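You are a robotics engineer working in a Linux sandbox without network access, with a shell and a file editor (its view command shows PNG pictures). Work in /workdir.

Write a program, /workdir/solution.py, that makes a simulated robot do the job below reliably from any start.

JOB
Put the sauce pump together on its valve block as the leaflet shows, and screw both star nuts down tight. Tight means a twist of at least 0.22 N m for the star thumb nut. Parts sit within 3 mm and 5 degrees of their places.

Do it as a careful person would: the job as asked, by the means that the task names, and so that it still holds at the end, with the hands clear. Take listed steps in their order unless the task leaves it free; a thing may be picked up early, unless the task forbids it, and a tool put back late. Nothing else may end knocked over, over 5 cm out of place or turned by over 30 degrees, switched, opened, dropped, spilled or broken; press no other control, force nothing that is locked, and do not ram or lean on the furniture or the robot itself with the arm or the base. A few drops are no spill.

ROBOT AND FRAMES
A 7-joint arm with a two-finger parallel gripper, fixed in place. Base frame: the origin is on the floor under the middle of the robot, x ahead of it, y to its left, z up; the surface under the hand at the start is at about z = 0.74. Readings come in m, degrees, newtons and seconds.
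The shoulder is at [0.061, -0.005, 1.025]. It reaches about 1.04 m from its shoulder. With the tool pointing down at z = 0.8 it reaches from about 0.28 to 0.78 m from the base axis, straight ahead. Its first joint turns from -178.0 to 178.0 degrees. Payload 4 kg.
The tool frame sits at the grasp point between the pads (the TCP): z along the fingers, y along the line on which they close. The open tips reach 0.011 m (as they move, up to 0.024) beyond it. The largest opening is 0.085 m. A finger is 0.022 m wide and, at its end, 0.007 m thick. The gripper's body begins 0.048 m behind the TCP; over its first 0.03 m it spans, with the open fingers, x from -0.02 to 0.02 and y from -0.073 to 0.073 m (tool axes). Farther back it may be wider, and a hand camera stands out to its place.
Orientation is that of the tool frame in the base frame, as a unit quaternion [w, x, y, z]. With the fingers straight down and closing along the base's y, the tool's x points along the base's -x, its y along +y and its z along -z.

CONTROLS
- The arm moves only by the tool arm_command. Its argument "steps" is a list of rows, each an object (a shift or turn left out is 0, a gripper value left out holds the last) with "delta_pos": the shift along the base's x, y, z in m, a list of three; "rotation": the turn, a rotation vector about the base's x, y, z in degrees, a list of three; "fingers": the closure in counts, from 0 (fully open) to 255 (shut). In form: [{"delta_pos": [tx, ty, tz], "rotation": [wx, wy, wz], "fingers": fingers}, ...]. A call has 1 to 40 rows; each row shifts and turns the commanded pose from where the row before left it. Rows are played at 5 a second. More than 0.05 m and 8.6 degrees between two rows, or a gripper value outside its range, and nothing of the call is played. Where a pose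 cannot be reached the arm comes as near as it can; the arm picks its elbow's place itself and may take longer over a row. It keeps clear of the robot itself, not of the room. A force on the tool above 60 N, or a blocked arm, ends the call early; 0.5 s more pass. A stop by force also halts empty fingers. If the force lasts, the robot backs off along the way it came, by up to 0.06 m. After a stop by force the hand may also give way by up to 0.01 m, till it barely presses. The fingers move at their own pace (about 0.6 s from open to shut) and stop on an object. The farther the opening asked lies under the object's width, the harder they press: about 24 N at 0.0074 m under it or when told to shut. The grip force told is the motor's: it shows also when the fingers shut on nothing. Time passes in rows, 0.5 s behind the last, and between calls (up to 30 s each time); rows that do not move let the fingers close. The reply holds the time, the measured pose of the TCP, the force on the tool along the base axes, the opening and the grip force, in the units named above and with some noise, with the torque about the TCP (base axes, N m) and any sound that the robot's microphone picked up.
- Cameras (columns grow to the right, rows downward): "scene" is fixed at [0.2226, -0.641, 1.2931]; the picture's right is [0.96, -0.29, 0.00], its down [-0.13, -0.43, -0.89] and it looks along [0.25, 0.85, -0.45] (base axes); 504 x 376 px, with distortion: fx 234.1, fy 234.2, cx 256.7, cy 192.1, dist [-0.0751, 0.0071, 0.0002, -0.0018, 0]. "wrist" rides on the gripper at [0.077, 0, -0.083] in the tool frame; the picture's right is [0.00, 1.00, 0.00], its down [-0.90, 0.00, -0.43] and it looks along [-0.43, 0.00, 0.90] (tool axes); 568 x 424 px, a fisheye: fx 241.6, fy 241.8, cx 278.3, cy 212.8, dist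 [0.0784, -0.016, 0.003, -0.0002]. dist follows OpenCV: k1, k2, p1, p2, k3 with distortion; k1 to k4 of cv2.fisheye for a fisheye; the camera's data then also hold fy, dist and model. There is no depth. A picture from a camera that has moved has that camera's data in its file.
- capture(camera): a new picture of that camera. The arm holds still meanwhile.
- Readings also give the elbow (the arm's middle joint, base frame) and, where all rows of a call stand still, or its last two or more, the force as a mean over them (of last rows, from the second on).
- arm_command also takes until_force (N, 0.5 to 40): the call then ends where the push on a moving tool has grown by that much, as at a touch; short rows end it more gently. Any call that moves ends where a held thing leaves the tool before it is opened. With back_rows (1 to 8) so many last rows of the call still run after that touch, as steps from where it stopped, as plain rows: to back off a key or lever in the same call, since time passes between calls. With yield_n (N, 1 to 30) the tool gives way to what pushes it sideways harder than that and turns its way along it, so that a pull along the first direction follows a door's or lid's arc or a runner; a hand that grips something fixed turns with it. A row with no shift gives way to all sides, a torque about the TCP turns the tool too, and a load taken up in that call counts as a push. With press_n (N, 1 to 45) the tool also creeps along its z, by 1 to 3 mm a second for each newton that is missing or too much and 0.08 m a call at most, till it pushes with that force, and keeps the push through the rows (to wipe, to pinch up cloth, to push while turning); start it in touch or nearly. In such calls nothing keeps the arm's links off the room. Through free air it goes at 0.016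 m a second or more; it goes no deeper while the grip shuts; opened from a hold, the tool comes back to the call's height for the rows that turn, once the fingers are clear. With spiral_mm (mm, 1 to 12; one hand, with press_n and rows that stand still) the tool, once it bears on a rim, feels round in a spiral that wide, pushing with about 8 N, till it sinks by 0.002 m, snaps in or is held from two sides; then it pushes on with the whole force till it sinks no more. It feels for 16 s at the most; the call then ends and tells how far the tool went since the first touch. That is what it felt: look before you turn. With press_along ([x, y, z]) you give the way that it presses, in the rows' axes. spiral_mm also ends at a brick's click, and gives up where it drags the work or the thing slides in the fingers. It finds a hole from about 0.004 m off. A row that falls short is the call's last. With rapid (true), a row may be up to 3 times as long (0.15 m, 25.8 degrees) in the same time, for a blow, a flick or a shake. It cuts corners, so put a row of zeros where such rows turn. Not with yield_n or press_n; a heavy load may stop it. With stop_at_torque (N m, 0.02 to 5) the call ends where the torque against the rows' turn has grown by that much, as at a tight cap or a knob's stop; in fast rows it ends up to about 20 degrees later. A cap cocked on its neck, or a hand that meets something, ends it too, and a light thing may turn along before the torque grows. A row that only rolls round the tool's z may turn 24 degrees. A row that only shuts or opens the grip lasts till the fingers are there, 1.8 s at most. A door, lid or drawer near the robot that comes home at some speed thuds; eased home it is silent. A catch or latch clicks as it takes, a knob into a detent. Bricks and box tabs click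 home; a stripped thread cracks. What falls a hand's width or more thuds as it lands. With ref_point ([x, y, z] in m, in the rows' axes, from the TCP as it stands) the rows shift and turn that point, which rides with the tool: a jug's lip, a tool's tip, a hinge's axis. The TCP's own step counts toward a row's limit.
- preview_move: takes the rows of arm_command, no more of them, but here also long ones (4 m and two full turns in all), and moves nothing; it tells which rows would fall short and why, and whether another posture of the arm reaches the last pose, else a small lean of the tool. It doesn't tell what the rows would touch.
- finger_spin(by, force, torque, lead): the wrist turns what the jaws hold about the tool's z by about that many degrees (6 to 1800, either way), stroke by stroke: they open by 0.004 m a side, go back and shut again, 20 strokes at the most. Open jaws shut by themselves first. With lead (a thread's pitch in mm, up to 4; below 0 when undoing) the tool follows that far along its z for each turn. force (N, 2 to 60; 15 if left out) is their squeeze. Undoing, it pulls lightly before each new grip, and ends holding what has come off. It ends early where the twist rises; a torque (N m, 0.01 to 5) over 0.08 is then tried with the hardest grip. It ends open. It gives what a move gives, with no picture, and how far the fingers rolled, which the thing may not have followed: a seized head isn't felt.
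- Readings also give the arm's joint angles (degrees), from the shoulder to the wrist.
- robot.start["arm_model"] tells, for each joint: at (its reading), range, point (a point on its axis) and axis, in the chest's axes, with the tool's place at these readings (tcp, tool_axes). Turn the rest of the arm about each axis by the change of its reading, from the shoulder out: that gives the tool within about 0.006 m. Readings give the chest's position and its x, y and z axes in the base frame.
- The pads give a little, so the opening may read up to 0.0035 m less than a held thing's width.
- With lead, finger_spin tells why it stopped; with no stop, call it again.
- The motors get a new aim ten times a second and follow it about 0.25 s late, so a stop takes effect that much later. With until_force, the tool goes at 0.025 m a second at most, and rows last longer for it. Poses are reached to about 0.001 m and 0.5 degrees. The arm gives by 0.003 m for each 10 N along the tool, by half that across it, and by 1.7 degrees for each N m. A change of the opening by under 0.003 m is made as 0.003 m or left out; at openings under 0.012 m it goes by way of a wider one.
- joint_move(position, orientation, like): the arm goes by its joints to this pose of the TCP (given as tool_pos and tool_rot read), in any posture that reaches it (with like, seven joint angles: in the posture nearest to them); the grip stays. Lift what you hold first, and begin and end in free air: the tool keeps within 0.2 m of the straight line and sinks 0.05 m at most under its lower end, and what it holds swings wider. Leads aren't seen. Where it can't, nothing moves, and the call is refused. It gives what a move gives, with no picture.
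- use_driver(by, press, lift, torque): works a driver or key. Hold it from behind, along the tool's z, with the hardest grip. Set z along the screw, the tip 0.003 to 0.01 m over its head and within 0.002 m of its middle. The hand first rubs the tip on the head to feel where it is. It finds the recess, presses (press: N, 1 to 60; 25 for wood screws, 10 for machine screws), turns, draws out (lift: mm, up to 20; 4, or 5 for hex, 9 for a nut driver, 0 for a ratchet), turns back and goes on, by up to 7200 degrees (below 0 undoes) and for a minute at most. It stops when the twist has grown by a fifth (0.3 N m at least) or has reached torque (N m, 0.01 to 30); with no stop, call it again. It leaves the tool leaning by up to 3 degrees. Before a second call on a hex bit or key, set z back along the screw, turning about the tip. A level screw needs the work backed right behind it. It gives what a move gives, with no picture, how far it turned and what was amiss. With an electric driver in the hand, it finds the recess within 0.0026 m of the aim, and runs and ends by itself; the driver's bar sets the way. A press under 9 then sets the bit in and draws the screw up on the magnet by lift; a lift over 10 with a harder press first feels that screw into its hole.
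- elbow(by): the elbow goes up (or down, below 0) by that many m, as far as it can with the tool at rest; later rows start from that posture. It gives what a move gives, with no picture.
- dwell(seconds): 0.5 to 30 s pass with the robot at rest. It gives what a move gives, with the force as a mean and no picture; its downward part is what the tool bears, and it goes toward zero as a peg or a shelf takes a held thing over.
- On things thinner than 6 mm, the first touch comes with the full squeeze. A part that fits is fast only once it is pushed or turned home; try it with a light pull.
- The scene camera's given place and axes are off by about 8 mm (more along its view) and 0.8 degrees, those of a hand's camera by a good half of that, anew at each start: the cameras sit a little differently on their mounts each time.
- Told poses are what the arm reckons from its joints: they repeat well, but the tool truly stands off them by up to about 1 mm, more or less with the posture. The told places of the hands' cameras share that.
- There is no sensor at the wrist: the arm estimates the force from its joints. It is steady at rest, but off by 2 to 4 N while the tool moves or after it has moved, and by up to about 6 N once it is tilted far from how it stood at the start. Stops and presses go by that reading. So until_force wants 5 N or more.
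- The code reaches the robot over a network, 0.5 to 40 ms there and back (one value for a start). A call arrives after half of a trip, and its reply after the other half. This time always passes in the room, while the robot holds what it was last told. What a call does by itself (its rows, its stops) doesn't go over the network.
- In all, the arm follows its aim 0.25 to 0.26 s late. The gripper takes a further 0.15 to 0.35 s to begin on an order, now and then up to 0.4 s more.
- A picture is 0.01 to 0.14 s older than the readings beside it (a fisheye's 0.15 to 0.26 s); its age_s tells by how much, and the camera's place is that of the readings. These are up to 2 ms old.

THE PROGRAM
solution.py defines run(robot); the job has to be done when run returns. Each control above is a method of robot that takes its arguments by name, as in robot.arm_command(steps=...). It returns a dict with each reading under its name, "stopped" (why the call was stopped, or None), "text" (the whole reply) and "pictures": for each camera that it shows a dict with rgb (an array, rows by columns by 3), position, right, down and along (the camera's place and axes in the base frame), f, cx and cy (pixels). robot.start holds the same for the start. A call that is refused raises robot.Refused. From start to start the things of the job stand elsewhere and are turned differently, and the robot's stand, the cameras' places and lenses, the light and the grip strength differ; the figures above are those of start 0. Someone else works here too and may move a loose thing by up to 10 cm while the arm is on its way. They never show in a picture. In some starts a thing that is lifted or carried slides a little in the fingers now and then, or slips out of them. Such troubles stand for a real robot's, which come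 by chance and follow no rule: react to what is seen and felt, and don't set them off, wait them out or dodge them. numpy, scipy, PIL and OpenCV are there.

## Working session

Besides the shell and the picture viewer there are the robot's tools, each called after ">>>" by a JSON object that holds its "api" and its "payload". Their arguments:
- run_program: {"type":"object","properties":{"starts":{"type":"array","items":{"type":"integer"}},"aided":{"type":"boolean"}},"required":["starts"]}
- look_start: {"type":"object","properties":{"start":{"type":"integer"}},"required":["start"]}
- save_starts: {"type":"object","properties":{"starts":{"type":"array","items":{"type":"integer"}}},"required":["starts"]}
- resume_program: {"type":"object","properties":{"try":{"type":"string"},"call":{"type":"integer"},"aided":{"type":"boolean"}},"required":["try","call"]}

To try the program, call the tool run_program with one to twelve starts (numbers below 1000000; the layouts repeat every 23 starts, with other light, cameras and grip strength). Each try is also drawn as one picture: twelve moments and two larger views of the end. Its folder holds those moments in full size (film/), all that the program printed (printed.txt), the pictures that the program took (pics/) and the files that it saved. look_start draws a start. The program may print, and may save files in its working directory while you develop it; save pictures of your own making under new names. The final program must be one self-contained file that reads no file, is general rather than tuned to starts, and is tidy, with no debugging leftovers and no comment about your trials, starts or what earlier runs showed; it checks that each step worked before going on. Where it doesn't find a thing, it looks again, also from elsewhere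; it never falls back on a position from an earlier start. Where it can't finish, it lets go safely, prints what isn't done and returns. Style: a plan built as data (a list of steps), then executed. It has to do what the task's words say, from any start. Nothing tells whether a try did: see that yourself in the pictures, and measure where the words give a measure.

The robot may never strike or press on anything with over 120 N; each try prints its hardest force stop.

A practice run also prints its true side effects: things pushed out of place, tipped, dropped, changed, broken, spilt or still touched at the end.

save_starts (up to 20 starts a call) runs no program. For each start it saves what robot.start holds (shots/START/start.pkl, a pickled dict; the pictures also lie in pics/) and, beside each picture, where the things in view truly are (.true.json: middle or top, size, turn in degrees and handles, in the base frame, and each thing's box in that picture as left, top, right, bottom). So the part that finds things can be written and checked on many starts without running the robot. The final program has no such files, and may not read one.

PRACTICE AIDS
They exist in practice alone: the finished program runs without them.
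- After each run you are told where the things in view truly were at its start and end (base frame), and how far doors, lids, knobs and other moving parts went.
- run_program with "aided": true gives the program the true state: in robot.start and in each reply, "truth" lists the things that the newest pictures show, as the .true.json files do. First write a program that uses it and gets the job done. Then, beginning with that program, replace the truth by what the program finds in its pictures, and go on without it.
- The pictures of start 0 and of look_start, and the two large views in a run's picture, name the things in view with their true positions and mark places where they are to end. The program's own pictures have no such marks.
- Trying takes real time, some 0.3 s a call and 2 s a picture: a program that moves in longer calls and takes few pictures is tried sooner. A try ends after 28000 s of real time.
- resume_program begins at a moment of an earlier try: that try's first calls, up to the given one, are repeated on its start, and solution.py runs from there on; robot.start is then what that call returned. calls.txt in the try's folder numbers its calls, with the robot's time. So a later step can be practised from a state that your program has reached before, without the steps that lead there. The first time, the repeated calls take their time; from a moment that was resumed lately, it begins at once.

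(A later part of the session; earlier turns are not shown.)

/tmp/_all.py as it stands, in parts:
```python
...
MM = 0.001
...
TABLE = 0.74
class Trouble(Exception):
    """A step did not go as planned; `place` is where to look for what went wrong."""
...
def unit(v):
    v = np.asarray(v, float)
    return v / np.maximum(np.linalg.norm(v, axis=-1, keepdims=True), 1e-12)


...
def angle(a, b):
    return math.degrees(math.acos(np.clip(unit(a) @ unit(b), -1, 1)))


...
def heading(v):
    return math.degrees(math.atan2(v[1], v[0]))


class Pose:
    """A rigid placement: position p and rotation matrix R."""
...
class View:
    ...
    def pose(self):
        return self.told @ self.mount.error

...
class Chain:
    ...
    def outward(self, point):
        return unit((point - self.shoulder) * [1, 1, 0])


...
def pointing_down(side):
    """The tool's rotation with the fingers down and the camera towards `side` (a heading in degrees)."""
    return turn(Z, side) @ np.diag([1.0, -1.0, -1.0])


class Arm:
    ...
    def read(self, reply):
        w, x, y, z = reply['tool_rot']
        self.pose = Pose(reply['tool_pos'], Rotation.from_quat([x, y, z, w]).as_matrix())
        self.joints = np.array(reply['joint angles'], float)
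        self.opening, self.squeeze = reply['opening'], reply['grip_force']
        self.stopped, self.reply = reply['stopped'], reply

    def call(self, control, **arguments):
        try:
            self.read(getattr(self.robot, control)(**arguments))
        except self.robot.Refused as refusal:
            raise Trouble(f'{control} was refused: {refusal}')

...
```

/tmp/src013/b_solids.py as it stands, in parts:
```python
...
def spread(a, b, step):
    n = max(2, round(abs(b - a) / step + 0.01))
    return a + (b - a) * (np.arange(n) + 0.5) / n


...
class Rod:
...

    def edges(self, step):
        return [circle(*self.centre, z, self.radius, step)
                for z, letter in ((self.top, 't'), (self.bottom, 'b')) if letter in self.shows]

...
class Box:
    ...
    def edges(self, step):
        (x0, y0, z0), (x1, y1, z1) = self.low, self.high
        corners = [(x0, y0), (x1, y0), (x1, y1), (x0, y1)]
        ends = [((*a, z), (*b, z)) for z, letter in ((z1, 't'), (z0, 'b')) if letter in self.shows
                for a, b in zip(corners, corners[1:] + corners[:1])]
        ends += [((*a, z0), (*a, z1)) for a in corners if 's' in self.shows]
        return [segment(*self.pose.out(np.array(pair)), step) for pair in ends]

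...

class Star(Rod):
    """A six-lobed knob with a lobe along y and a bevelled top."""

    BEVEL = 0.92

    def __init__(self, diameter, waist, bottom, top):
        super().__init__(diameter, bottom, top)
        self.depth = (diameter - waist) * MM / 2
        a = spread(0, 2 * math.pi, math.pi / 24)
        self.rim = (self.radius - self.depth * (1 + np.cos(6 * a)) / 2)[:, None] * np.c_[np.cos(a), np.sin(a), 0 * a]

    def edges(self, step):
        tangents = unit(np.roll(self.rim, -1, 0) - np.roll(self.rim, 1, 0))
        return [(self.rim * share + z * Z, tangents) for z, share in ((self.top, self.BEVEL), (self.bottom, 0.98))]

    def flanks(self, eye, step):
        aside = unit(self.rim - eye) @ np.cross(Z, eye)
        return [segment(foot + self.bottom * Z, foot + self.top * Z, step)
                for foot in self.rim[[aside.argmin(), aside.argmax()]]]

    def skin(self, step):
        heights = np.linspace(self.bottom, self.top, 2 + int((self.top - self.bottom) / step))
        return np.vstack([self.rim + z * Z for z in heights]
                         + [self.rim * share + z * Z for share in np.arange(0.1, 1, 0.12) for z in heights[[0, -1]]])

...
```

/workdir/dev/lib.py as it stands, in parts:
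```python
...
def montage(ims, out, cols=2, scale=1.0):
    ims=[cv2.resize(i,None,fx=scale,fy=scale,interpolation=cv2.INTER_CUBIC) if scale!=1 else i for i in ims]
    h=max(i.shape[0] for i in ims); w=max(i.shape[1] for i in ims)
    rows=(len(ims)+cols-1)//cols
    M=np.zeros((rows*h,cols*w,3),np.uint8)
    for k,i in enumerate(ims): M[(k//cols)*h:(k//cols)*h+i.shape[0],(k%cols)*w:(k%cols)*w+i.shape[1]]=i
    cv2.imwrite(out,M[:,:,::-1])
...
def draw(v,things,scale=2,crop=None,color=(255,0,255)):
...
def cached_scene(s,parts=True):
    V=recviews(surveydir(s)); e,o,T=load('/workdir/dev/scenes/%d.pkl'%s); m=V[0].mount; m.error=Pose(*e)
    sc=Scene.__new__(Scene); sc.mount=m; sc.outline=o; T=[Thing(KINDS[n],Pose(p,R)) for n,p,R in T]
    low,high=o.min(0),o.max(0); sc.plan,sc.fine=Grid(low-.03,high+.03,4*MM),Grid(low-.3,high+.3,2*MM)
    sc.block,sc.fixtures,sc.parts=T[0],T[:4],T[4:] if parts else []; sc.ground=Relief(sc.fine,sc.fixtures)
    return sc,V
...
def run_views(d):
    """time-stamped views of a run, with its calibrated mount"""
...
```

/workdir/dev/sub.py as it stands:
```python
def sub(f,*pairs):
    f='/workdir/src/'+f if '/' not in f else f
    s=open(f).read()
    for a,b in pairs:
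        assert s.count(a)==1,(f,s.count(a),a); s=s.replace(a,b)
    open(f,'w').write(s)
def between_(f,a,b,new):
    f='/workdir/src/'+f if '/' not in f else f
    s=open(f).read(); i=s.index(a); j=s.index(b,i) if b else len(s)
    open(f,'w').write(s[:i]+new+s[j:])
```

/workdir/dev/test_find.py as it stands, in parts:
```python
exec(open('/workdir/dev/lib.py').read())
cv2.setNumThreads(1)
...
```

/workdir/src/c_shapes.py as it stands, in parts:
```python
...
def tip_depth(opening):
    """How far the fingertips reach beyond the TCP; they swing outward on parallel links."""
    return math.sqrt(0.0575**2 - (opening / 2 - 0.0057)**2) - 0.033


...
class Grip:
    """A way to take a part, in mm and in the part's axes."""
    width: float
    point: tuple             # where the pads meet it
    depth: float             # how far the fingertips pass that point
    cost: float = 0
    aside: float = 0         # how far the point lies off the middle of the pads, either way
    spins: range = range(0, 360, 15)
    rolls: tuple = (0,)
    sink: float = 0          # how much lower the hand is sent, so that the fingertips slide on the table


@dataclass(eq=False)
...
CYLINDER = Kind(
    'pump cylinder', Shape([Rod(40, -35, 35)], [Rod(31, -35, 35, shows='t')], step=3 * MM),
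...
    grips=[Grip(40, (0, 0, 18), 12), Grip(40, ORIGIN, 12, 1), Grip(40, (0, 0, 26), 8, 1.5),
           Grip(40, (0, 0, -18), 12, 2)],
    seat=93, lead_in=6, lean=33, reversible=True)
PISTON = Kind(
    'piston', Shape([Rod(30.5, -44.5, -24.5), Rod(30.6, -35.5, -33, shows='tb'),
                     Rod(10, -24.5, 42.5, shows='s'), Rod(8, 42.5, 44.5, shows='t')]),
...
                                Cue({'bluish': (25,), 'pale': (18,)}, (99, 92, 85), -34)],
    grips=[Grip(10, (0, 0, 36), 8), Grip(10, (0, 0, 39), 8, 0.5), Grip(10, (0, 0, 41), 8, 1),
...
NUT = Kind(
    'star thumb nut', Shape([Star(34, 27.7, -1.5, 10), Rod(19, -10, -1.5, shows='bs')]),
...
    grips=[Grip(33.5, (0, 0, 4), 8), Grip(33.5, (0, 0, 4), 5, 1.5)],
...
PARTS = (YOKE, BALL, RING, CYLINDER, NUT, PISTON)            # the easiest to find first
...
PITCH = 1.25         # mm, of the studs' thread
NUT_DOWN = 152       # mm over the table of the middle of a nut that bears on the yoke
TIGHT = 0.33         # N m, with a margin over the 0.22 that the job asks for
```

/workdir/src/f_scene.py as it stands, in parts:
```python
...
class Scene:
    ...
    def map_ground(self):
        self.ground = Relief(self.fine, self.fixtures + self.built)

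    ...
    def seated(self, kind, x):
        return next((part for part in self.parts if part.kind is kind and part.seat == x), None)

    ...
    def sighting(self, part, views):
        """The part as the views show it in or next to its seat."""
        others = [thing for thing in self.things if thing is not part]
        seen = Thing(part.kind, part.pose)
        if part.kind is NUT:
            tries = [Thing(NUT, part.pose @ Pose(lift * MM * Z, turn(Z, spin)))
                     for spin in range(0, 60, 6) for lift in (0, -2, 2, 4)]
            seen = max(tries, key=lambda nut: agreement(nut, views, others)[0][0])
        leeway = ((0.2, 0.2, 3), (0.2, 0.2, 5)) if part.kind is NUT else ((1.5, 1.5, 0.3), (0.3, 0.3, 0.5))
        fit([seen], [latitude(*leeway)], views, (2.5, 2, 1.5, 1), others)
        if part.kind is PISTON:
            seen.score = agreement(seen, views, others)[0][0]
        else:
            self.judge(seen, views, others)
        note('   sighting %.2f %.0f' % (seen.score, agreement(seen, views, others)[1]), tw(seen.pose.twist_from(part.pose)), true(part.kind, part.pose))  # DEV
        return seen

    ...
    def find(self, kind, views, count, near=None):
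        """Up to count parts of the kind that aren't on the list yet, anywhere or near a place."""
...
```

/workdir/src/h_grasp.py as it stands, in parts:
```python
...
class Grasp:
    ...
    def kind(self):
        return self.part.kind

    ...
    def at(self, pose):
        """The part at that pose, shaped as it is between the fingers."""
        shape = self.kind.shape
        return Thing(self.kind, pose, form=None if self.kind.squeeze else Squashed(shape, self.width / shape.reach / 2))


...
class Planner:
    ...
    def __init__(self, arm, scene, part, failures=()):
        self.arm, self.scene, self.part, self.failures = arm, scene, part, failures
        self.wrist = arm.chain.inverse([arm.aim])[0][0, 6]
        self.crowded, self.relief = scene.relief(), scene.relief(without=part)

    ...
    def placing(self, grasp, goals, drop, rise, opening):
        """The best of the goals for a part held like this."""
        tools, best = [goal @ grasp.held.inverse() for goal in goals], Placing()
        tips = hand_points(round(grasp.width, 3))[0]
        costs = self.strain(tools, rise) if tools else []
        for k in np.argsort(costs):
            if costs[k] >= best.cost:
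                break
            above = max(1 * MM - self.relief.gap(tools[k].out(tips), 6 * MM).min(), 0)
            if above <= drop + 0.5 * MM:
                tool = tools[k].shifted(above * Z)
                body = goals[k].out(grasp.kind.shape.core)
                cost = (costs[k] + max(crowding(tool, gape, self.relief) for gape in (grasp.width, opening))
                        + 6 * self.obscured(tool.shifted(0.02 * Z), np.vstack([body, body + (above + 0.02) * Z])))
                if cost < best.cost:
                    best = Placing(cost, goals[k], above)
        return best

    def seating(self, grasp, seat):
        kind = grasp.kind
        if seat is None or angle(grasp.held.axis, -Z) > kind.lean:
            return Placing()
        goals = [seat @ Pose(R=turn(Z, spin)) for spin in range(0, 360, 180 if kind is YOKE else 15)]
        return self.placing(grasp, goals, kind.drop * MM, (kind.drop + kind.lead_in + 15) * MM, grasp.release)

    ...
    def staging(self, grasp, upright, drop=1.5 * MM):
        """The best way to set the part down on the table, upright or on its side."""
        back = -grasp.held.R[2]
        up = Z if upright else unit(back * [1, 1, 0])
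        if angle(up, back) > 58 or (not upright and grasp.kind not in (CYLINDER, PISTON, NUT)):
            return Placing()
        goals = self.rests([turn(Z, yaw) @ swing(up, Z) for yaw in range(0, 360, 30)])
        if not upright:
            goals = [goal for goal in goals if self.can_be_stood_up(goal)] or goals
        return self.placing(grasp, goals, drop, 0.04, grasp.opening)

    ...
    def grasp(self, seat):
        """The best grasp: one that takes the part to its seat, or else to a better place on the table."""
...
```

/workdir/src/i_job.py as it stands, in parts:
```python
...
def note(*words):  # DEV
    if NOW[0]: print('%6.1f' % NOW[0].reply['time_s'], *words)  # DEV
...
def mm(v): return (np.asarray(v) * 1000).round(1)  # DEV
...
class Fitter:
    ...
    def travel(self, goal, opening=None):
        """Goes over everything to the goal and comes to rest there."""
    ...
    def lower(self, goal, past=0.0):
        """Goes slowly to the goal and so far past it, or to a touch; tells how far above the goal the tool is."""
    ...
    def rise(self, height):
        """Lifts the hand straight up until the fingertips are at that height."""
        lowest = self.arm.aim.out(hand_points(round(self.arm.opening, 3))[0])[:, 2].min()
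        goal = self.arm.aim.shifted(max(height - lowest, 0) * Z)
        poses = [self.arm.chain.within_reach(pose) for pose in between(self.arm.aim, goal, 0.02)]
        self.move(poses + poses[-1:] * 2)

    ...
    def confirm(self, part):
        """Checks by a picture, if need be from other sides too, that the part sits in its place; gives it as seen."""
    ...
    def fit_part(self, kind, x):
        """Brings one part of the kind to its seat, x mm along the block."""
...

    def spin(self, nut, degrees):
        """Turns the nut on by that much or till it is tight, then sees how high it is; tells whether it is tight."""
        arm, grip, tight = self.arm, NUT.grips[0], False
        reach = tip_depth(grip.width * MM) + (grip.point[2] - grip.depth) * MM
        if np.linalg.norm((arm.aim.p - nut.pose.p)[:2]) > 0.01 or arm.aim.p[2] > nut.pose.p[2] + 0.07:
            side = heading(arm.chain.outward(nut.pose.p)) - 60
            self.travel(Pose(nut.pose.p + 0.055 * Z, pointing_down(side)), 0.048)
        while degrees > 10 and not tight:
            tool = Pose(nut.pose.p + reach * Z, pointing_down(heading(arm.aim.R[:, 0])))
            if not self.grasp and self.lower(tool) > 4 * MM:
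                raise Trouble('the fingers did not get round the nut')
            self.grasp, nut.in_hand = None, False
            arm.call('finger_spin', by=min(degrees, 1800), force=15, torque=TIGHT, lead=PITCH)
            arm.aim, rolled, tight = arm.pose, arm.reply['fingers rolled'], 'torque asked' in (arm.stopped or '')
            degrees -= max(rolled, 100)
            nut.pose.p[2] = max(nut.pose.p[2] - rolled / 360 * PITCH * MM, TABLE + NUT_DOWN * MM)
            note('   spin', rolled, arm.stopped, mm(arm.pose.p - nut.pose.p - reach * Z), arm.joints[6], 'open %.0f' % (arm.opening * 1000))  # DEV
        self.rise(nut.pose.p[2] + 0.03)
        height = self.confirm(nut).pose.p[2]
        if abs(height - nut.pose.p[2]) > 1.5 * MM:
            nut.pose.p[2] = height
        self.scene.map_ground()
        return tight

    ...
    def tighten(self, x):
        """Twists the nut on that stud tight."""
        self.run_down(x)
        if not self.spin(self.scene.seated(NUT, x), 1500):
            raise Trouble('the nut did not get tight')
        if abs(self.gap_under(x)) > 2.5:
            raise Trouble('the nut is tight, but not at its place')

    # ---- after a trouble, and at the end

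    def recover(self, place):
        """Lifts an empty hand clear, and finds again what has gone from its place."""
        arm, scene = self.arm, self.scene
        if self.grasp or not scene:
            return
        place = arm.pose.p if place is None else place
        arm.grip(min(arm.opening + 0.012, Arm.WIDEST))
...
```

View /workdir/view/a.png

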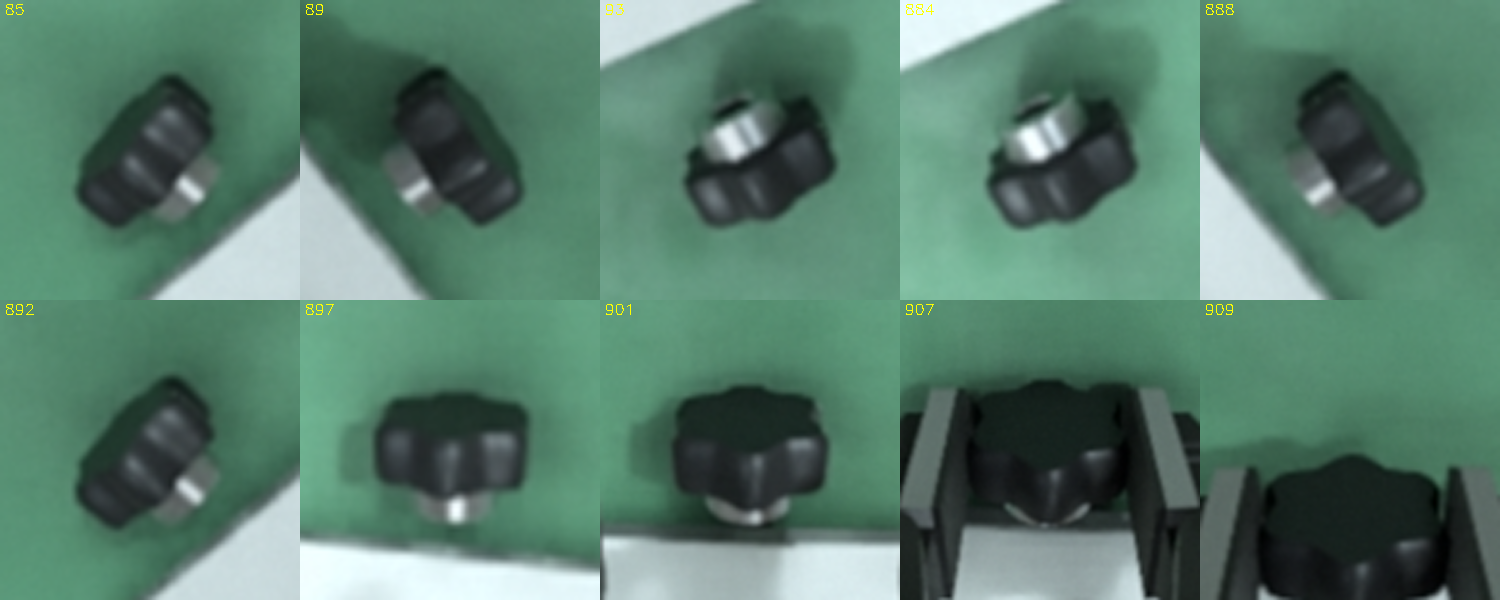

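```bash
cd /workdir && python3 - <<'E'
exec(open('dev/sub.py').read())
between_('b_solids.py','class Star(Rod):','    def edges(self, step):\n        tangents = unit(np.roll','''class Star(Rod):
    """A six-lobed knob with a lobe along x and a bevelled top; to the touch, a hexagon with a corner along y."""

    BEVEL = 0.92

    def __init__(self, diameter, waist, bottom, top):
        super().__init__(diameter, bottom, top)
        self.depth = (diameter - waist) * MM / 2
        a = spread(0, 2 * math.pi, math.pi / 24)
        rays = np.c_[np.cos(a), np.sin(a), 0 * a]
        self.rim = (self.radius - self.depth * (1 - np.cos(6 * a)) / 2)[:, None] * rays
        self.hull = (self.radius * math.cos(math.pi / 6) / np.cos((a + math.pi / 6) % (math.pi / 3) - math.pi / 6))[:, None] * rays

''')
sub('b_solids.py',("""        return np.vstack([self.rim + z * Z for z in heights]
                         + [self.rim * share""","""        return np.vstack([self.hull + z * Z for z in heights]
                         + [self.hull * share"""))
sub('c_shapes.py',("""    grips=[Grip(33.5, (0, 0, 4), 8), Grip(33.5, (0, 0, 4), 5, 1.5)],
""","""    grips=[Grip(width, (0, 0, 4), depth, cost + (8 - depth) / 2, 0, range(first, 360, 60), lays=not first)
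           for width, first, cost in ((29.4, 30, 0), (33.5, 0, 1)) for depth in (8, 5)],
"""),
("""slide on the table
""","""slide on the table
    lays: bool = True        # whether the part can be laid on its side from this grip
"""),("TIGHT = 0.33 ","TIGHT = 0.32 "))
sub('h_grasp.py',
("""        self.wrist = arm""","""        self.slack = float(part.in_hand)      # limits are less strict once the part is held
        self.wrist = arm"""),
("if above <= drop + 0.5 * MM:","if above <= drop + (0.5 + 2.5 * self.slack) * MM:"),
("cost = (costs[k] + max(crowding","cost = (costs[k] + 2 * max(above - drop, 0) / MM + max(crowding"),
("angle(grasp.held.axis, -Z) > kind.lean:","angle(grasp.held.axis, -Z) > kind.lean * (1 + 0.15 * self.slack):"),
("        if angle(up, back) > 58 or (not upright and grasp.kind not in (CYLINDER, PISTON, NUT)):\n",
 "        can_lie = grasp.grip.lays and grasp.kind in (CYLINDER, PISTON, NUT)\n        if angle(up, back) > 58.5 + 5 * self.slack or not (upright or can_lie):\n"))
between_('i_job.py','    def spin(self','    # ---- after a trouble','''    def spin(self, nut, degrees, force=15):
        """Turns the nut on by that much or till it is tight, then sees that it is there; tells whether it is tight."""
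        arm, grip, tight = self.arm, NUT.grips[0], False
        reach = tip_depth(grip.width * MM) + (grip.point[2] - grip.depth) * MM
        while degrees > 10 and not tight:
            if not self.grasp:
                if np.linalg.norm((arm.aim.p - nut.pose.p)[:2]) > 4 * MM or not 0.04 < arm.opening < 0.06:
                    self.rise(nut.pose.p[2] + 0.025)
                    side = heading(arm.chain.outward(nut.pose.p)) - 60
                    self.travel(Pose(nut.pose.p + 0.055 * Z, pointing_down(side)), 0.048)
                if self.lower(Pose(nut.pose.p + reach * Z, pointing_down(heading(arm.aim.R[:, 0])))) > 4 * MM:
                    raise Trouble('the fingers did not get round the nut')
            self.grasp, nut.in_hand = None, False
            arm.call('finger_spin', by=min(degrees, 1800), force=force, torque=TIGHT, lead=PITCH)
            arm.aim, rolled, tight = arm.pose, arm.reply['fingers rolled'], 'torque asked' in (arm.stopped or '')
            degrees -= max(rolled, 100)
            nut.pose.p[2] = max(nut.pose.p[2] - rolled / 360 * PITCH * MM, TABLE + NUT_DOWN * MM)
            note('   spin', rolled, arm.stopped, mm(arm.pose.p - nut.pose.p - reach * Z), arm.joints[6], 'open %.0f' % (arm.opening * 1000))  # DEV
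        self.rise(nut.pose.p[2] + 0.03)
        height = self.confirm(nut).pose.p[2]
        if height > nut.pose.p[2] + 3 * MM:
            nut.pose.p[2] = height
        self.scene.map_ground()
        return tight

    def gap_under(self, x):
        """How many mm the nut on that stud still is above the yoke; it is put on first if it is not there."""
        self.fit_part(NUT, x)
        return (self.scene.seated(NUT, x).pose.p[2] - TABLE) / MM - NUT_DOWN

    def run_down(self, x):
        """Screws the nut on till it almost bears: tightened alone, it would tip the yoke."""
        for _ in range(3):
            gap = self.gap_under(x)
            if gap < 1.4 or self.spin(self.scene.seated(NUT, x), 360 * (gap - 0.7) / PITCH):
                return
        raise Trouble('the nut did not go down its stud')

    def tighten(self, x):
        """Twists the nut on that stud tight."""
        self.run_down(x)
        if not self.spin(self.scene.seated(NUT, x), 1500, 40):
            raise Trouble('the nut did not get tight')
        if self.gap_under(x) > 3:
            raise Trouble('the nut is tight, but not down on the yoke')

''')
sub('f_scene.py',("for lift in (0, -2, 2, 4)]","for lift in (0, 3, 6)]"))
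E
python3 - <<'E'
exec(open('/workdir/dev/lib.py').read())
V=run_views('runs/014_start35'); sc,V0=cached_scene(35,False); sc.map_ground()
for v in V0+V: v.mount=V[0].mount
ims=[]
for Vs in ([v for v in V if 84<v.t<94],[v for v in V if 883<v.t<893], V0):
    F=sc.find(NUT,Vs,1 if Vs is not V0 else 2,None if Vs is V0 else np.array([0.574,-0.388,0.755]))
    for f in F: print(mm(f.pose.p),angle(f.pose.axis,Z),f.score)
    if Vs is not V0: ims+=[cv2.resize(draw(v,F,5,(F[0].pose.p,(36,36))),(300,300)) for v in Vs]
V=run_views('runs/014_start31')
for t in (691,695.3): ims.append(cv2.resize(at(V,t).rgb[200:380,190:370],(300,300)))
montage(ims,'view/a.png',4)
E
grep -B7 -A3 " 695.3    hold" runs/014_start31/log.txt | cut -c1-140
```

```text
[ 574.6 -386.3  754.8] 89.3278408417508 0.5695939807600242
[ 574.5 -386.4  755.2] 89.36893337757384 0.5755828533148136
[ 331.8 -224.5  750. ] 0.000192239417471044 0.6458678723110437
[ 574.4 -386.3  755. ] 87.93640702449979 0.4299484679332839
 683.7    watch star thumb nut True 0.75 (0.71) 1.1 1.1 0.0/0.0 0.0 -0.4 | TRUE -0.5 -1.1 -0.0 tilt 0 (0)
 683.7 grasp star thumb nut [351.5  29.1 750. ] tilt 0 cost 5.5 slant 0 grip 1 open 52
 685.4    watch star thumb nut True 0.75 (0.71) -0.6 -0.3 0.0/-0.0 0.0 0.5 | TRUE 0.1 -0.8 -0.0 tilt 0 (0)
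 689.7    closed 32.6 25.3 off -0.9 -0.5 -0.6/0.4 -0.1 -0.1 |
 689.7    taken 0.71 -0.3 0.0 -0.6/-0.1 0.4 -0.6 | TRUE -0.2 0.1 0.1 tilt 1 (0)
 691.5    hold 0.74 0.0 0.0 -0.0/-0.1 0.1 0.0 | 0.75 0.4 0.0 -0.5/-0.1 0.6 0.0 | A TRUE 0.5 0.2 0.3 tilt 1 (0)
 691.5 seat star thumb nut cost 0.0 drop 0.0
 695.3    hold 0.23 -0.0 -0.0 -1.9/-0.1 -0.0 0.1 | 0.24 0.7 -0.0 -2.6/-0.1 1.1 0.1 | A TRUE -0.1 0.0 0.9 tilt 1 (0)
 695.3    block 0.1 0.3 0.1/-0.0 0.0 0.1 | 0.75 280
 699.8    stop lag 0.7 stopped in row 3: the force on the tool changed by as much as was asked; the commanded pose now lies on the row's lin
 699.8    left 0.1 0.3 1.5/-0.2 0.0 -0.0 | [1.1, -1.4, -1.1] [0.19, -0.06, -0.12]
```

View /workdir/view/a.png

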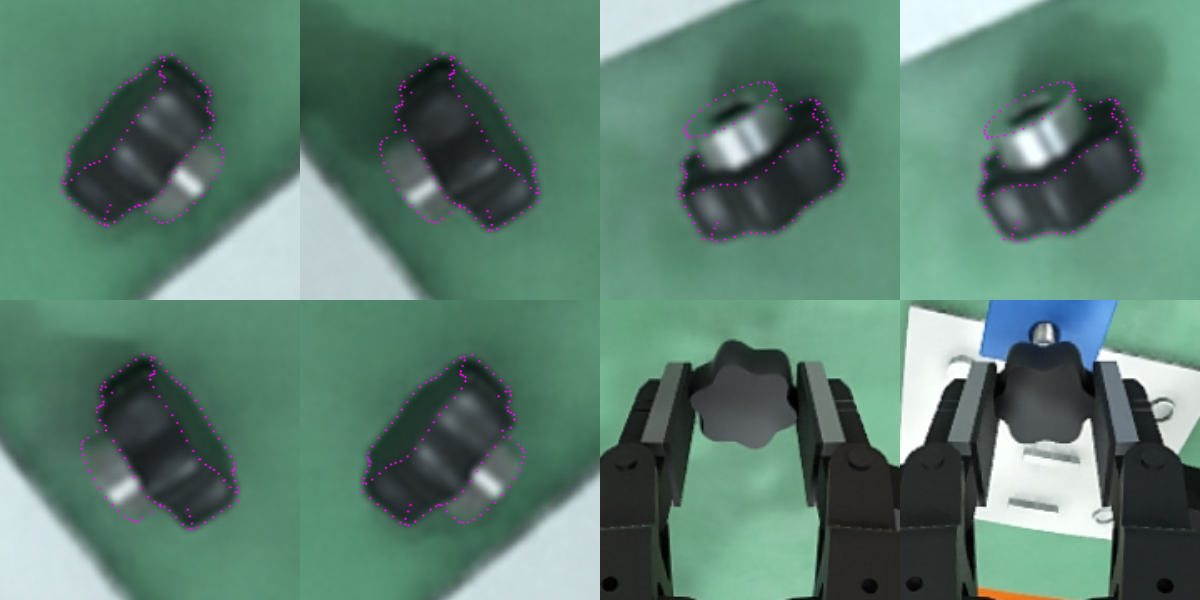

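```bash
cd /workdir && wc -l src/*.py dev/*.py && cat src/a_head.py src/b_solids.py src/c_shapes.py
```

```text
    86 src/a_head.py
   204 src/b_solids.py
   162 src/c_shapes.py
   153 src/d_view.py
   184 src/e_fit.py
   222 src/f_scene.py
   172 src/g_arm.py
   214 src/h_grasp.py
   504 src/i_job.py
    41 dev/base.py
    12 dev/crops.py
    69 dev/geo.py
    87 dev/kin0.py
    69 dev/lib.py
    18 dev/show.py
    10 dev/sub.py
    30 dev/sumlog.py
    25 dev/survey.py
    20 dev/test_find.py
    27 dev/test_plan.py
    12 dev/trace.py
    35 dev/wrap.py
  2356 total
import itertools
import math
from dataclasses import dataclass
from functools import cached_property, lru_cache

import cv2
import numpy as np
from scipy import fft
from scipy.spatial.transform import Rotation

MM = 0.001
X, Y, Z = np.eye(3)
TABLE = 0.74


class Trouble(Exception):
    """A step did not go as planned; `place` is where to look for what went wrong."""

    def __init__(self, what, place=None):
        super().__init__(what)
        self.place = place


# ---------------------------------------------------------------- poses

def unit(v):
    v = np.asarray(v, float)
    return v / np.maximum(np.linalg.norm(v, axis=-1, keepdims=True), 1e-12)


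def wrap(degrees):
    return (degrees + 180.0) % 360.0 - 180.0


def turn(axis, degrees):
    return Rotation.from_rotvec(unit(axis) * math.radians(degrees)).as_matrix()


def angle(a, b):
    return math.degrees(math.acos(np.clip(unit(a) @ unit(b), -1, 1)))


def swing(a, b):
    """The smallest rotation that takes direction a to direction b."""
    axis = np.cross(a, b)
    if np.linalg.norm(axis) < 1e-9:
        axis = np.cross(a, X if abs(unit(a)[0]) < 0.9 else Y)
    return turn(axis, angle(a, b))


def heading(v):
    return math.degrees(math.atan2(v[1], v[0]))


class Pose:
    """A rigid placement: position p and rotation matrix R."""

    def __init__(self, p=(0, 0, 0), R=np.eye(3)):
        self.p, self.R = np.array(p, float), np.array(R, float)

    def __matmul__(self, other):
        return Pose(self.p + self.R @ other.p, self.R @ other.R)

    def inverse(self):
        return Pose(-self.p @ self.R, self.R.T)

    def out(self, points):
        return points @ self.R.T + self.p

    def into(self, points):
        return (points - self.p) @ self.R

    def shifted(self, by):
        return Pose(self.p + by, self.R)

    def nudged(self, twist):
        return Pose(self.p + twist[:3], Rotation.from_rotvec(twist[3:]).as_matrix() @ self.R)

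    def twist_from(self, other):
        return np.r_[self.p - other.p, Rotation.from_matrix(self.R @ other.R.T).as_rotvec()]

    @property
    def axis(self):
        return self.R[:, 2]


# ---------------------------------------------------------------- solids

def spread(a, b, step):
    n = max(2, round(abs(b - a) / step + 0.01))
    return a + (b - a) * (np.arange(n) + 0.5) / n


def circle(x, y, z, radius, step):
    a = spread(0, 2 * math.pi, min(step / radius, 0.6))
    ring = np.stack([np.cos(a), np.sin(a), 0 * a], 1)
    return ring * radius + [x, y, z], np.cross(Z, ring)


def segment(a, b, step):
    a, b = np.asarray(a, float), np.asarray(b, float)
    along = spread(0, 1, step / np.linalg.norm(b - a))[:, None]
    return a + along * (b - a), np.tile(unit(b - a), (len(along), 1))


def slab(origin, ray, low, high):
    ray = np.where(np.abs(ray) < 1e-9, 1e-9, ray)
    a, b = (low - origin) / ray, (high - origin) / ray
    return np.minimum(a, b), np.maximum(a, b)


def chord(offset, ray, radius):
    a = np.maximum((ray * ray).sum(-1), 1e-12)
    middle = -(offset * ray).sum(-1) / a
    half = np.sqrt(np.maximum(middle**2 - ((offset * offset).sum(-1) - radius**2) / a, 0))
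    return middle - half, middle + half


class Rod:
    """An upright cylinder, given in mm. `shows` names its visible edges: top, bottom, sides."""

    def __init__(self, diameter, bottom, top, x=0.0, y=0.0, shows='tbs'):
        self.radius, self.bottom, self.top = diameter * MM / 2, bottom * MM, top * MM
        self.centre, self.shows = np.array([x, y]) * MM, shows

    def edges(self, step):
        return [circle(*self.centre, z, self.radius, step)
                for z, letter in ((self.top, 't'), (self.bottom, 'b')) if letter in self.shows]

    def flanks(self, eye, step):
        if 's' not in self.shows:
            return []
        to_eye = eye[:2] - self.centre
        facing = math.atan2(to_eye[1], to_eye[0])
        half = math.acos(min(self.radius / max(np.hypot(*to_eye), 1e-6), 1))
        feet = [self.centre + self.radius * np.array([math.cos(a), math.sin(a)])
                for a in (facing - half, facing + half)]
        return [segment([*foot, self.bottom], [*foot, self.top], step) for foot in feet]

    def crossing(self, origin, ray, grow):
        a, b = chord(origin[:, :2] - self.centre, ray[:, :2], self.radius + grow)
        c, d = slab(origin[:, 2], ray[:, 2], self.bottom - grow, self.top + grow)
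        return np.maximum(a, c), np.minimum(b, d)

    def skin(self, step):
        wall = [(self.radius, z) for z in np.linspace(self.bottom, self.top, 2 + int((self.top - self.bottom) / step))]
        caps = [(r, z) for r in spread(0, self.radius, step) for z in (self.bottom, self.top)]
        return np.vstack([circle(*self.centre, z, r, step)[0] for r, z in wall + caps])


class Box:
    """A cuboid given by its x, y and z ranges in mm; `shows` may name its top, bottom and side edges."""

    def __init__(self, x, y, z, shows='tbs', pose=Pose()):
        self.low, self.high = np.sort(np.array([x, y, z], float) * MM).T
        self.shows, self.pose = shows, pose

    def edges(self, step):
        (x0, y0, z0), (x1, y1, z1) = self.low, self.high
        corners = [(x0, y0), (x1, y0), (x1, y1), (x0, y1)]
        ends = [((*a, z), (*b, z)) for z, letter in ((z1, 't'), (z0, 'b')) if letter in self.shows
                for a, b in zip(corners, corners[1:] + corners[:1])]
        ends += [((*a, z0), (*a, z1)) for a in corners if 's' in self.shows]
        return [segment(*self.pose.out(np.array(pair)), step) for pair in ends]

    def flanks(self, eye, step):
        return []

    def crossing(self, origin, ray, grow):
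        a, b = slab(self.pose.into(origin), ray @ self.pose.R, self.low - grow, self.high + grow)
        return a.max(1), b.min(1)

    def skin(self, step):
        ticks = [np.linspace(a, b, 2 + int((b - a) / step)) for a, b in zip(self.low, self.high)]
        faces = [np.stack(np.meshgrid(*[t[[0, -1]] if i == k else t for i, t in enumerate(ticks)]), -1)
                 for k in range(3)]
        return self.pose.out(np.vstack([face.reshape(-1, 3) for face in faces]))


class Sphere:
    def __init__(self, diameter):
        self.radius = diameter * MM / 2

    def edges(self, step):
        return []

    def flanks(self, eye, step):
        sine = self.radius / np.linalg.norm(eye)
        points, tangents = circle(0, 0, self.radius * sine, self.radius, step)
        R = swing(Z, eye)
        return [((points * [math.sqrt(1 - sine**2), math.sqrt(1 - sine**2), 1]) @ R.T, tangents @ R.T)]

    def crossing(self, origin, ray, grow):
        return chord(origin, ray, self.radius + grow)

    def skin(self, step):
        return self.radius * unit(Box((-9, 9), (-9, 9), (-9, 9)).skin(step))


class Star(Rod):
    """A six-lobed knob with a lobe along x and a bevelled top; to the touch, a hexagon with a corner along y."""

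    BEVEL = 0.92

    def __init__(self, diameter, waist, bottom, top):
        super().__init__(diameter, bottom, top)
        self.depth = (diameter - waist) * MM / 2
        a = spread(0, 2 * math.pi, math.pi / 24)
        rays = np.c_[np.cos(a), np.sin(a), 0 * a]
        self.rim = (self.radius - self.depth * (1 - np.cos(6 * a)) / 2)[:, None] * rays
        self.hull = (self.radius * math.cos(math.pi / 6) / np.cos((a + math.pi / 6) % (math.pi / 3) - math.pi / 6))[:, None] * rays

    def edges(self, step):
        tangents = unit(np.roll(self.rim, -1, 0) - np.roll(self.rim, 1, 0))
        return [(self.rim * share + z * Z, tangents) for z, share in ((self.top, self.BEVEL), (self.bottom, 0.98))]

    def flanks(self, eye, step):
        aside = unit(self.rim - eye) @ np.cross(Z, eye)
        return [segment(foot + self.bottom * Z, foot + self.top * Z, step)
                for foot in self.rim[[aside.argmin(), aside.argmax()]]]

    def skin(self, step):
        heights = np.linspace(self.bottom, self.top, 2 + int((self.top - self.bottom) / step))
        return np.vstack([self.hull + z * Z for z in heights]
                         + [self.hull * share + z * Z for share in np.arange(0.1, 1, 0.12) for z in heights[[0, -1]]])

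    def crossing(self, origin, ray, grow):
        a, b = chord(origin[:, :2], ray[:, :2], (self.radius - self.depth) * self.BEVEL + grow)
        c, d = slab(origin[:, 2], ray[:, 2], self.bottom - grow, self.top + grow)
        return np.maximum(a, c), np.minimum(b, d)


class Shape:
    """A union of solids with holes bored into them."""

    def __init__(self, solids, holes=(), step=2 * MM):
        self.solids, self.holes, self.step = solids, holes, step
        self.edges = [edge for piece in (*solids, *holes) for edge in piece.edges(step)]
        self.skin = np.vstack([solid.skin(max(2 * MM, step / 2)) for solid in solids])
        self.reach = np.linalg.norm(self.skin, axis=1).max()

    @cached_property
    def specks(self):
        """A few hundred points of the skin."""
        return self.skin[::len(self.skin) // 400 + 1]

    @cached_property
    def core(self):
        """A few dozen points just under the skin of the first solid."""
        points = self.solids[0].skin(2 * MM)
        for hole in self.holes:
            points = points[np.linalg.norm(points[:, :2] - hole.centre, axis=1) > hole.radius + MM]
        points = points[np.linspace(0, len(points) - 1, 41).astype(int)]
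        return 0.9 * points + 0.1 * points.mean(0)

    def outline(self, eye):
        """Points and tangents of all edges as seen from eye, hidden ones included."""
        lines = self.edges + [line for solid in self.solids for line in solid.flanks(eye, self.step)]
        return np.vstack([line[0] for line in lines]), np.vstack([line[1] for line in lines])

    def hides(self, points, eye, grow=-0.1 * MM):
        """Which of the points cannot be seen from eye for this shape."""
        ray, far = unit(eye - points), np.linalg.norm(eye - points, axis=1)
        gaps = [hole.crossing(points, ray, -grow) for hole in self.holes]
        hidden = np.zeros(len(points), bool)
        for solid in self.solids:
            near, end = solid.crossing(points, ray, grow)
            near, end = np.maximum(near, 0), np.minimum(end, far)
            inside = end - near
            for a, b in gaps:
                inside -= np.maximum(np.minimum(b, end) - np.maximum(a, near), 0)
            hidden |= inside > 0.1 * MM
        return hidden


class Squashed:
    """A shape that is pressed together along its y to a share of its width."""

    def __init__(self, shape, share):
        self.whole, self.scale = shape, np.array([1, share, 1])
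        self.step, self.reach, self.core = shape.step, shape.reach, shape.core * self.scale

    def outline(self, eye):
        points, tangents = self.whole.outline(eye / self.scale)
        return points * self.scale, unit(tangents * self.scale)

    def hides(self, points, eye):
        return self.whole.hides(points / self.scale, eye / self.scale)


# ---------------------------------------------------------------- the hand and the parts (mm)

def tip_depth(opening):
    """How far the fingertips reach beyond the TCP; they swing outward on parallel links."""
    return math.sqrt(0.0575**2 - (opening / 2 - 0.0057)**2) - 0.033


def link(a, b, width, thickness):
    a, b = np.array([0, *a]), np.array([0, *b])
    return Box((-width / 2, width / 2), (-thickness / 2, thickness / 2), (0, np.linalg.norm(b - a)), '',
               Pose(a * MM, swing(Z, b - a)))


def finger_solids(opening):
    half, tip = opening / 2 / MM, tip_depth(opening) / MM
    knuckle = (62 - 7 * (1 - half / 42.5)**2, tip - 100 + 7 * (1 - half / 42.5))
    solids = [Box((-x, x), (s * (half + inner), s * (half + outer)), (tip - back, tip - front), '')
              for s in (1, -1) for x, inner, outer, back, front in ((11, 0, 7, 37.5, 0), (8, 7, 13, 42, 6))]
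    for s in (1, -1):
        solids += [Box((-14, 14), (s * (half + 1), s * (half + 18)), (tip - 52, tip - 39), ''),
                   Box((-14, 14), (s * (half + 18), s * (half + 31)), (tip - 57, tip - 44), ''),
                   link((s * (half + 25), tip - 51), (s * knuckle[0], knuckle[1]), 28, 13),
                   link((s * 13, -78), (s * (half + 7.5), tip - 45), 39, 12),
                   link((s * 31, -84), (s * (knuckle[0] + 5), knuckle[1]), 28, 14)]
    return solids


PALM = [Box((-15, 15), (-21, 21), (-70, -49), ''), Box((-17, 17), (-36, 36), (-80, -62), ''),
        Box((-17, 17), (-43, 43), (-104, -72), '')]
WRIST = [Rod(78, -180, -102, shows=''), Rod(84, -350, -180, shows=''),
         Box((-57, -28), (-18, 18), (-121, -81), ''),
         Box((62, 100), (-15, 15), (-118, -78), ''), Box((35, 65), (-8, 8), (-130, -102), ''),
         Box((30, 84), (-47, 47), (-172, -138), '')]
WRIST_SKIN = np.vstack([solid.skin(16 * MM) for solid in WRIST])


@lru_cache(64)
def gripper(opening):
    return Shape(finger_solids(opening) + PALM, step=40 * MM)


@lru_cache(64)
def hand_points(opening):
    """Points on the fingertips, and points on the rest of the hand."""
    solids = finger_solids(opening)
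    tips = np.vstack([solid.skin(6 * MM) for solid in solids[:4]])
    return tips, np.vstack([solid.skin(14 * MM) for solid in solids[4:] + PALM] + [WRIST_SKIN])


@dataclass
class Cue:
    """Tints that give a part away (with their heights), the tilts it may then have, and where on its axis."""
    tints: dict
    tilts: tuple
    along: float = 0
    tries: int = 8


@dataclass
class Grip:
    """A way to take a part, in mm and in the part's axes."""
    width: float
    point: tuple             # where the pads meet it
    depth: float             # how far the fingertips pass that point
    cost: float = 0
    aside: float = 0         # how far the point lies off the middle of the pads, either way
    spins: range = range(0, 360, 15)
    rolls: tuple = (0,)
    sink: float = 0          # how much lower the hand is sent, so that the fingertips slide on the table
    lays: bool = True        # whether the part can be laid on its side from this grip


@dataclass(eq=False)
class Kind:
    """A sort of thing. Parts have their origin in the middle, and z up as they are built in."""
    name: str
    shape: Shape
    repeat: float = 0        # degrees about z after which it looks the same; 0 for round things
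    places: tuple = ()       # mm along the block of its seats
    tint: str = None
    cues: tuple = ()
    grips: tuple = ()
    seat: float = 0          # mm over the table of its middle, when it is in place
    drop: float = 0          # mm above its place from which it may be let go
    lead_in: float = 0       # mm above that at which it first meets its mates
    press: float = 2.5       # mm past that height to which the hand is sent
    lean: float = 0          # degrees by which the tool may lean while it is put in
    squeeze: float = 8       # mm under its width to which the fingers are sent; 0 for a soft part
    roll: float = 0.3        # degrees by which it may stay askew between the pads
    sure: float = 0.3        # the score at which a picture shows it in its seat
    reversible: bool = False


CENTRES, STUDS, ROW = (-58, 0, 58), (-108, 108), (-75, 0, 75)
BLOCK = Kind('valve block', Shape(
    [Box((-124, 124), (-31, 31), (25, 64), 't')]
    + [Box((s * 93, s * 123), (-31, 31), (0, 25), '') for s in (1, -1)]
    + [Box((s * 93, s * 123), (-51.5, 51.5), (0, 4), 't') for s in (1, -1)]
    + [Rod(8, 64, 153, x, shows='s') for x in STUDS],
    [Rod(43.4, 53, 64, x, shows='t') for x in CENTRES] + [Rod(25, 30, 53, x, shows='t') for x in CENTRES],
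    step=3 * MM), 180)
SEAL_BOARD = Kind('seal drain board', Shape(
    [Box((-119.7, 119.7), (-129.7, 129.7), (0, 8), 'tb')]
    + [Rod(25, 8, 12, x, -90, '') for x in ROW] + [Rod(25, 8, 18, x, 80, 't') for x in ROW]
    + [Box((x - 5, x + 5), (-38, 14), (8, 18), 't') for x in ROW],
    [Rod(21, 8, 12, x, -90, 't') for x in ROW], step=4 * MM), 360)
PISTON_BOARD = Kind('piston drain board', Shape(
    [Box((-129.7, 129.7), (-129.7, 129.7), (0, 8), 'tb')]
    + [Rod(5, 8, 12, x, -90, 't') for x in (-45, 45)] + [Rod(40, 8, 19, x, 80, '') for x in ROW]
    + [Box((x - 5, x + 5), (-45, 15), (8, 18), 't') for x in (-83, 83)],
    [Rod(34.5, 8, 19, x, 80, 't') for x in ROW], step=4 * MM), 360)
LEAFLET = Kind('leaflet', Shape(
    [Box((-210, 210), (0, 301), (-3, 0), 't', Pose([0, -0.097, 0.005], turn(X, 60)))], step=5 * MM), 360)

ORIGIN = (0, 0, 0)
BALL = Kind(
    'valve ball', Shape([Sphere(22)]), places=CENTRES, tint='red', cues=[Cue({'red': (15,)}, (0,))],
    grips=[Grip(22, ORIGIN, 8), Grip(22, ORIGIN, 5.5, 1.5), Grip(22, ORIGIN, 7, 1, 5), Grip(22, ORIGIN, 4.5, 3, 6)],
    seat=41, drop=36, press=-1.5, lean=5, sure=0.4)
RING = Kind(
    'seal ring', Shape([Rod(39, -2.5, 2.5, shows='tb')], [Rod(25, -2.5, 2.5, shows='tb')]),
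    places=CENTRES, tint='blue', cues=[Cue({'blue': (4, 20)}, (0,))],
    grips=[Grip(28, ORIGIN, 5), Grip(28, ORIGIN, 4, 2, 4), Grip(28, ORIGIN, 1.5, 6, sink=2.2),
           Grip(28, ORIGIN, 0.5, 10, 7, sink=2.2)],
    seat=55.5, drop=22, lean=18, squeeze=0, sure=0.65, reversible=True)
CYLINDER = Kind(
    'pump cylinder', Shape([Rod(40, -35, 35)], [Rod(31, -35, 35, shows='t')], step=3 * MM),
    places=CENTRES, tint='amber', cues=[Cue({'amber': (25,)}, (0, 13, 90))],
    grips=[Grip(40, (0, 0, 18), 12), Grip(40, ORIGIN, 12, 1), Grip(40, (0, 0, 26), 8, 1.5),
           Grip(40, (0, 0, -18), 12, 2)],
    seat=93, lead_in=6, lean=33, reversible=True)
PISTON = Kind(
    'piston', Shape([Rod(30.5, -44.5, -24.5), Rod(30.6, -35.5, -33, shows='tb'),
                     Rod(10, -24.5, 42.5, shows='s'), Rod(8, 42.5, 44.5, shows='t')]),
    places=CENTRES, tint='grey', cues=[Cue({'upright': (45, 60, 75), 'pale': (18,)}, (0,), tries=40),
                                Cue({'bluish': (25,), 'pale': (18,)}, (99, 92, 85), -34)],
    grips=[Grip(10, (0, 0, 36), 8), Grip(10, (0, 0, 39), 8, 0.5), Grip(10, (0, 0, 41), 8, 1),
           Grip(30.5, (0, 0, -28), 7, 1), Grip(30.5, (0, 0, -35), 8, 1), Grip(30.5, (0, 0, -40), 6, 3),
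           Grip(10, (0, 0, -5), 6, 1.5, 4), Grip(10, (0, 0, 10), 4, 4, 5)],
    seat=102.5, lead_in=70, lean=26)
YOKE = Kind(
    'yoke bar', Shape([Box((-124, 124), (-23, 23), (-7, 7))], [Rod(12, -7, 7, x, shows='t') for x in CENTRES]
                      + [Rod(9, -7, 7, x, shows='t') for x in STUDS], step=3 * MM),
    repeat=180, places=(0,), tint='blue', cues=[Cue({'blue': (20,)}, (0, 5, 11))],
    grips=[Grip(46, (x, 0, 0), depth, abs(x) / 8 + (9 - depth) / 3, 0, range(0, 360, 180), (0, -4, 4, -8, 8))
           for x in (0, -15, 15, -30, 30) for depth in (9, 5.5, 2.5)],
    seat=135, lead_in=25, lean=18, roll=3, sure=0.5, reversible=True)
NUT = Kind(
    'star thumb nut', Shape([Star(34, 27.7, -1.5, 10), Rod(19, -10, -1.5, shows='bs')]),
    repeat=60, places=STUDS, tint='dark', cues=[Cue({'dark': (14,)}, (0, 90, 180))],
    grips=[Grip(width, (0, 0, 4), depth, cost + (8 - depth) / 2, 0, range(first, 360, 60), lays=not first)
           for width, first, cost in ((29.4, 30, 0), (33.5, 0, 1)) for depth in (8, 5)],
    seat=159, lead_in=4, lean=4, squeeze=13, sure=0.4)
PARTS = (YOKE, BALL, RING, CYLINDER, NUT, PISTON)            # the easiest to find first
LEAFLET_ORDER = (BALL, RING, CYLINDER, PISTON, YOKE, NUT)
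ROUND_STUDS = Shape([Rod(18, 64, 158, x) for x in STUDS], step=20 * MM)

PITCH = 1.25         # mm, of the studs' thread
NUT_DOWN = 152       # mm over the table of the middle of a nut that bears on the yoke
TIGHT = 0.32         # N m, with a margin over the 0.22 that the job asks for
```

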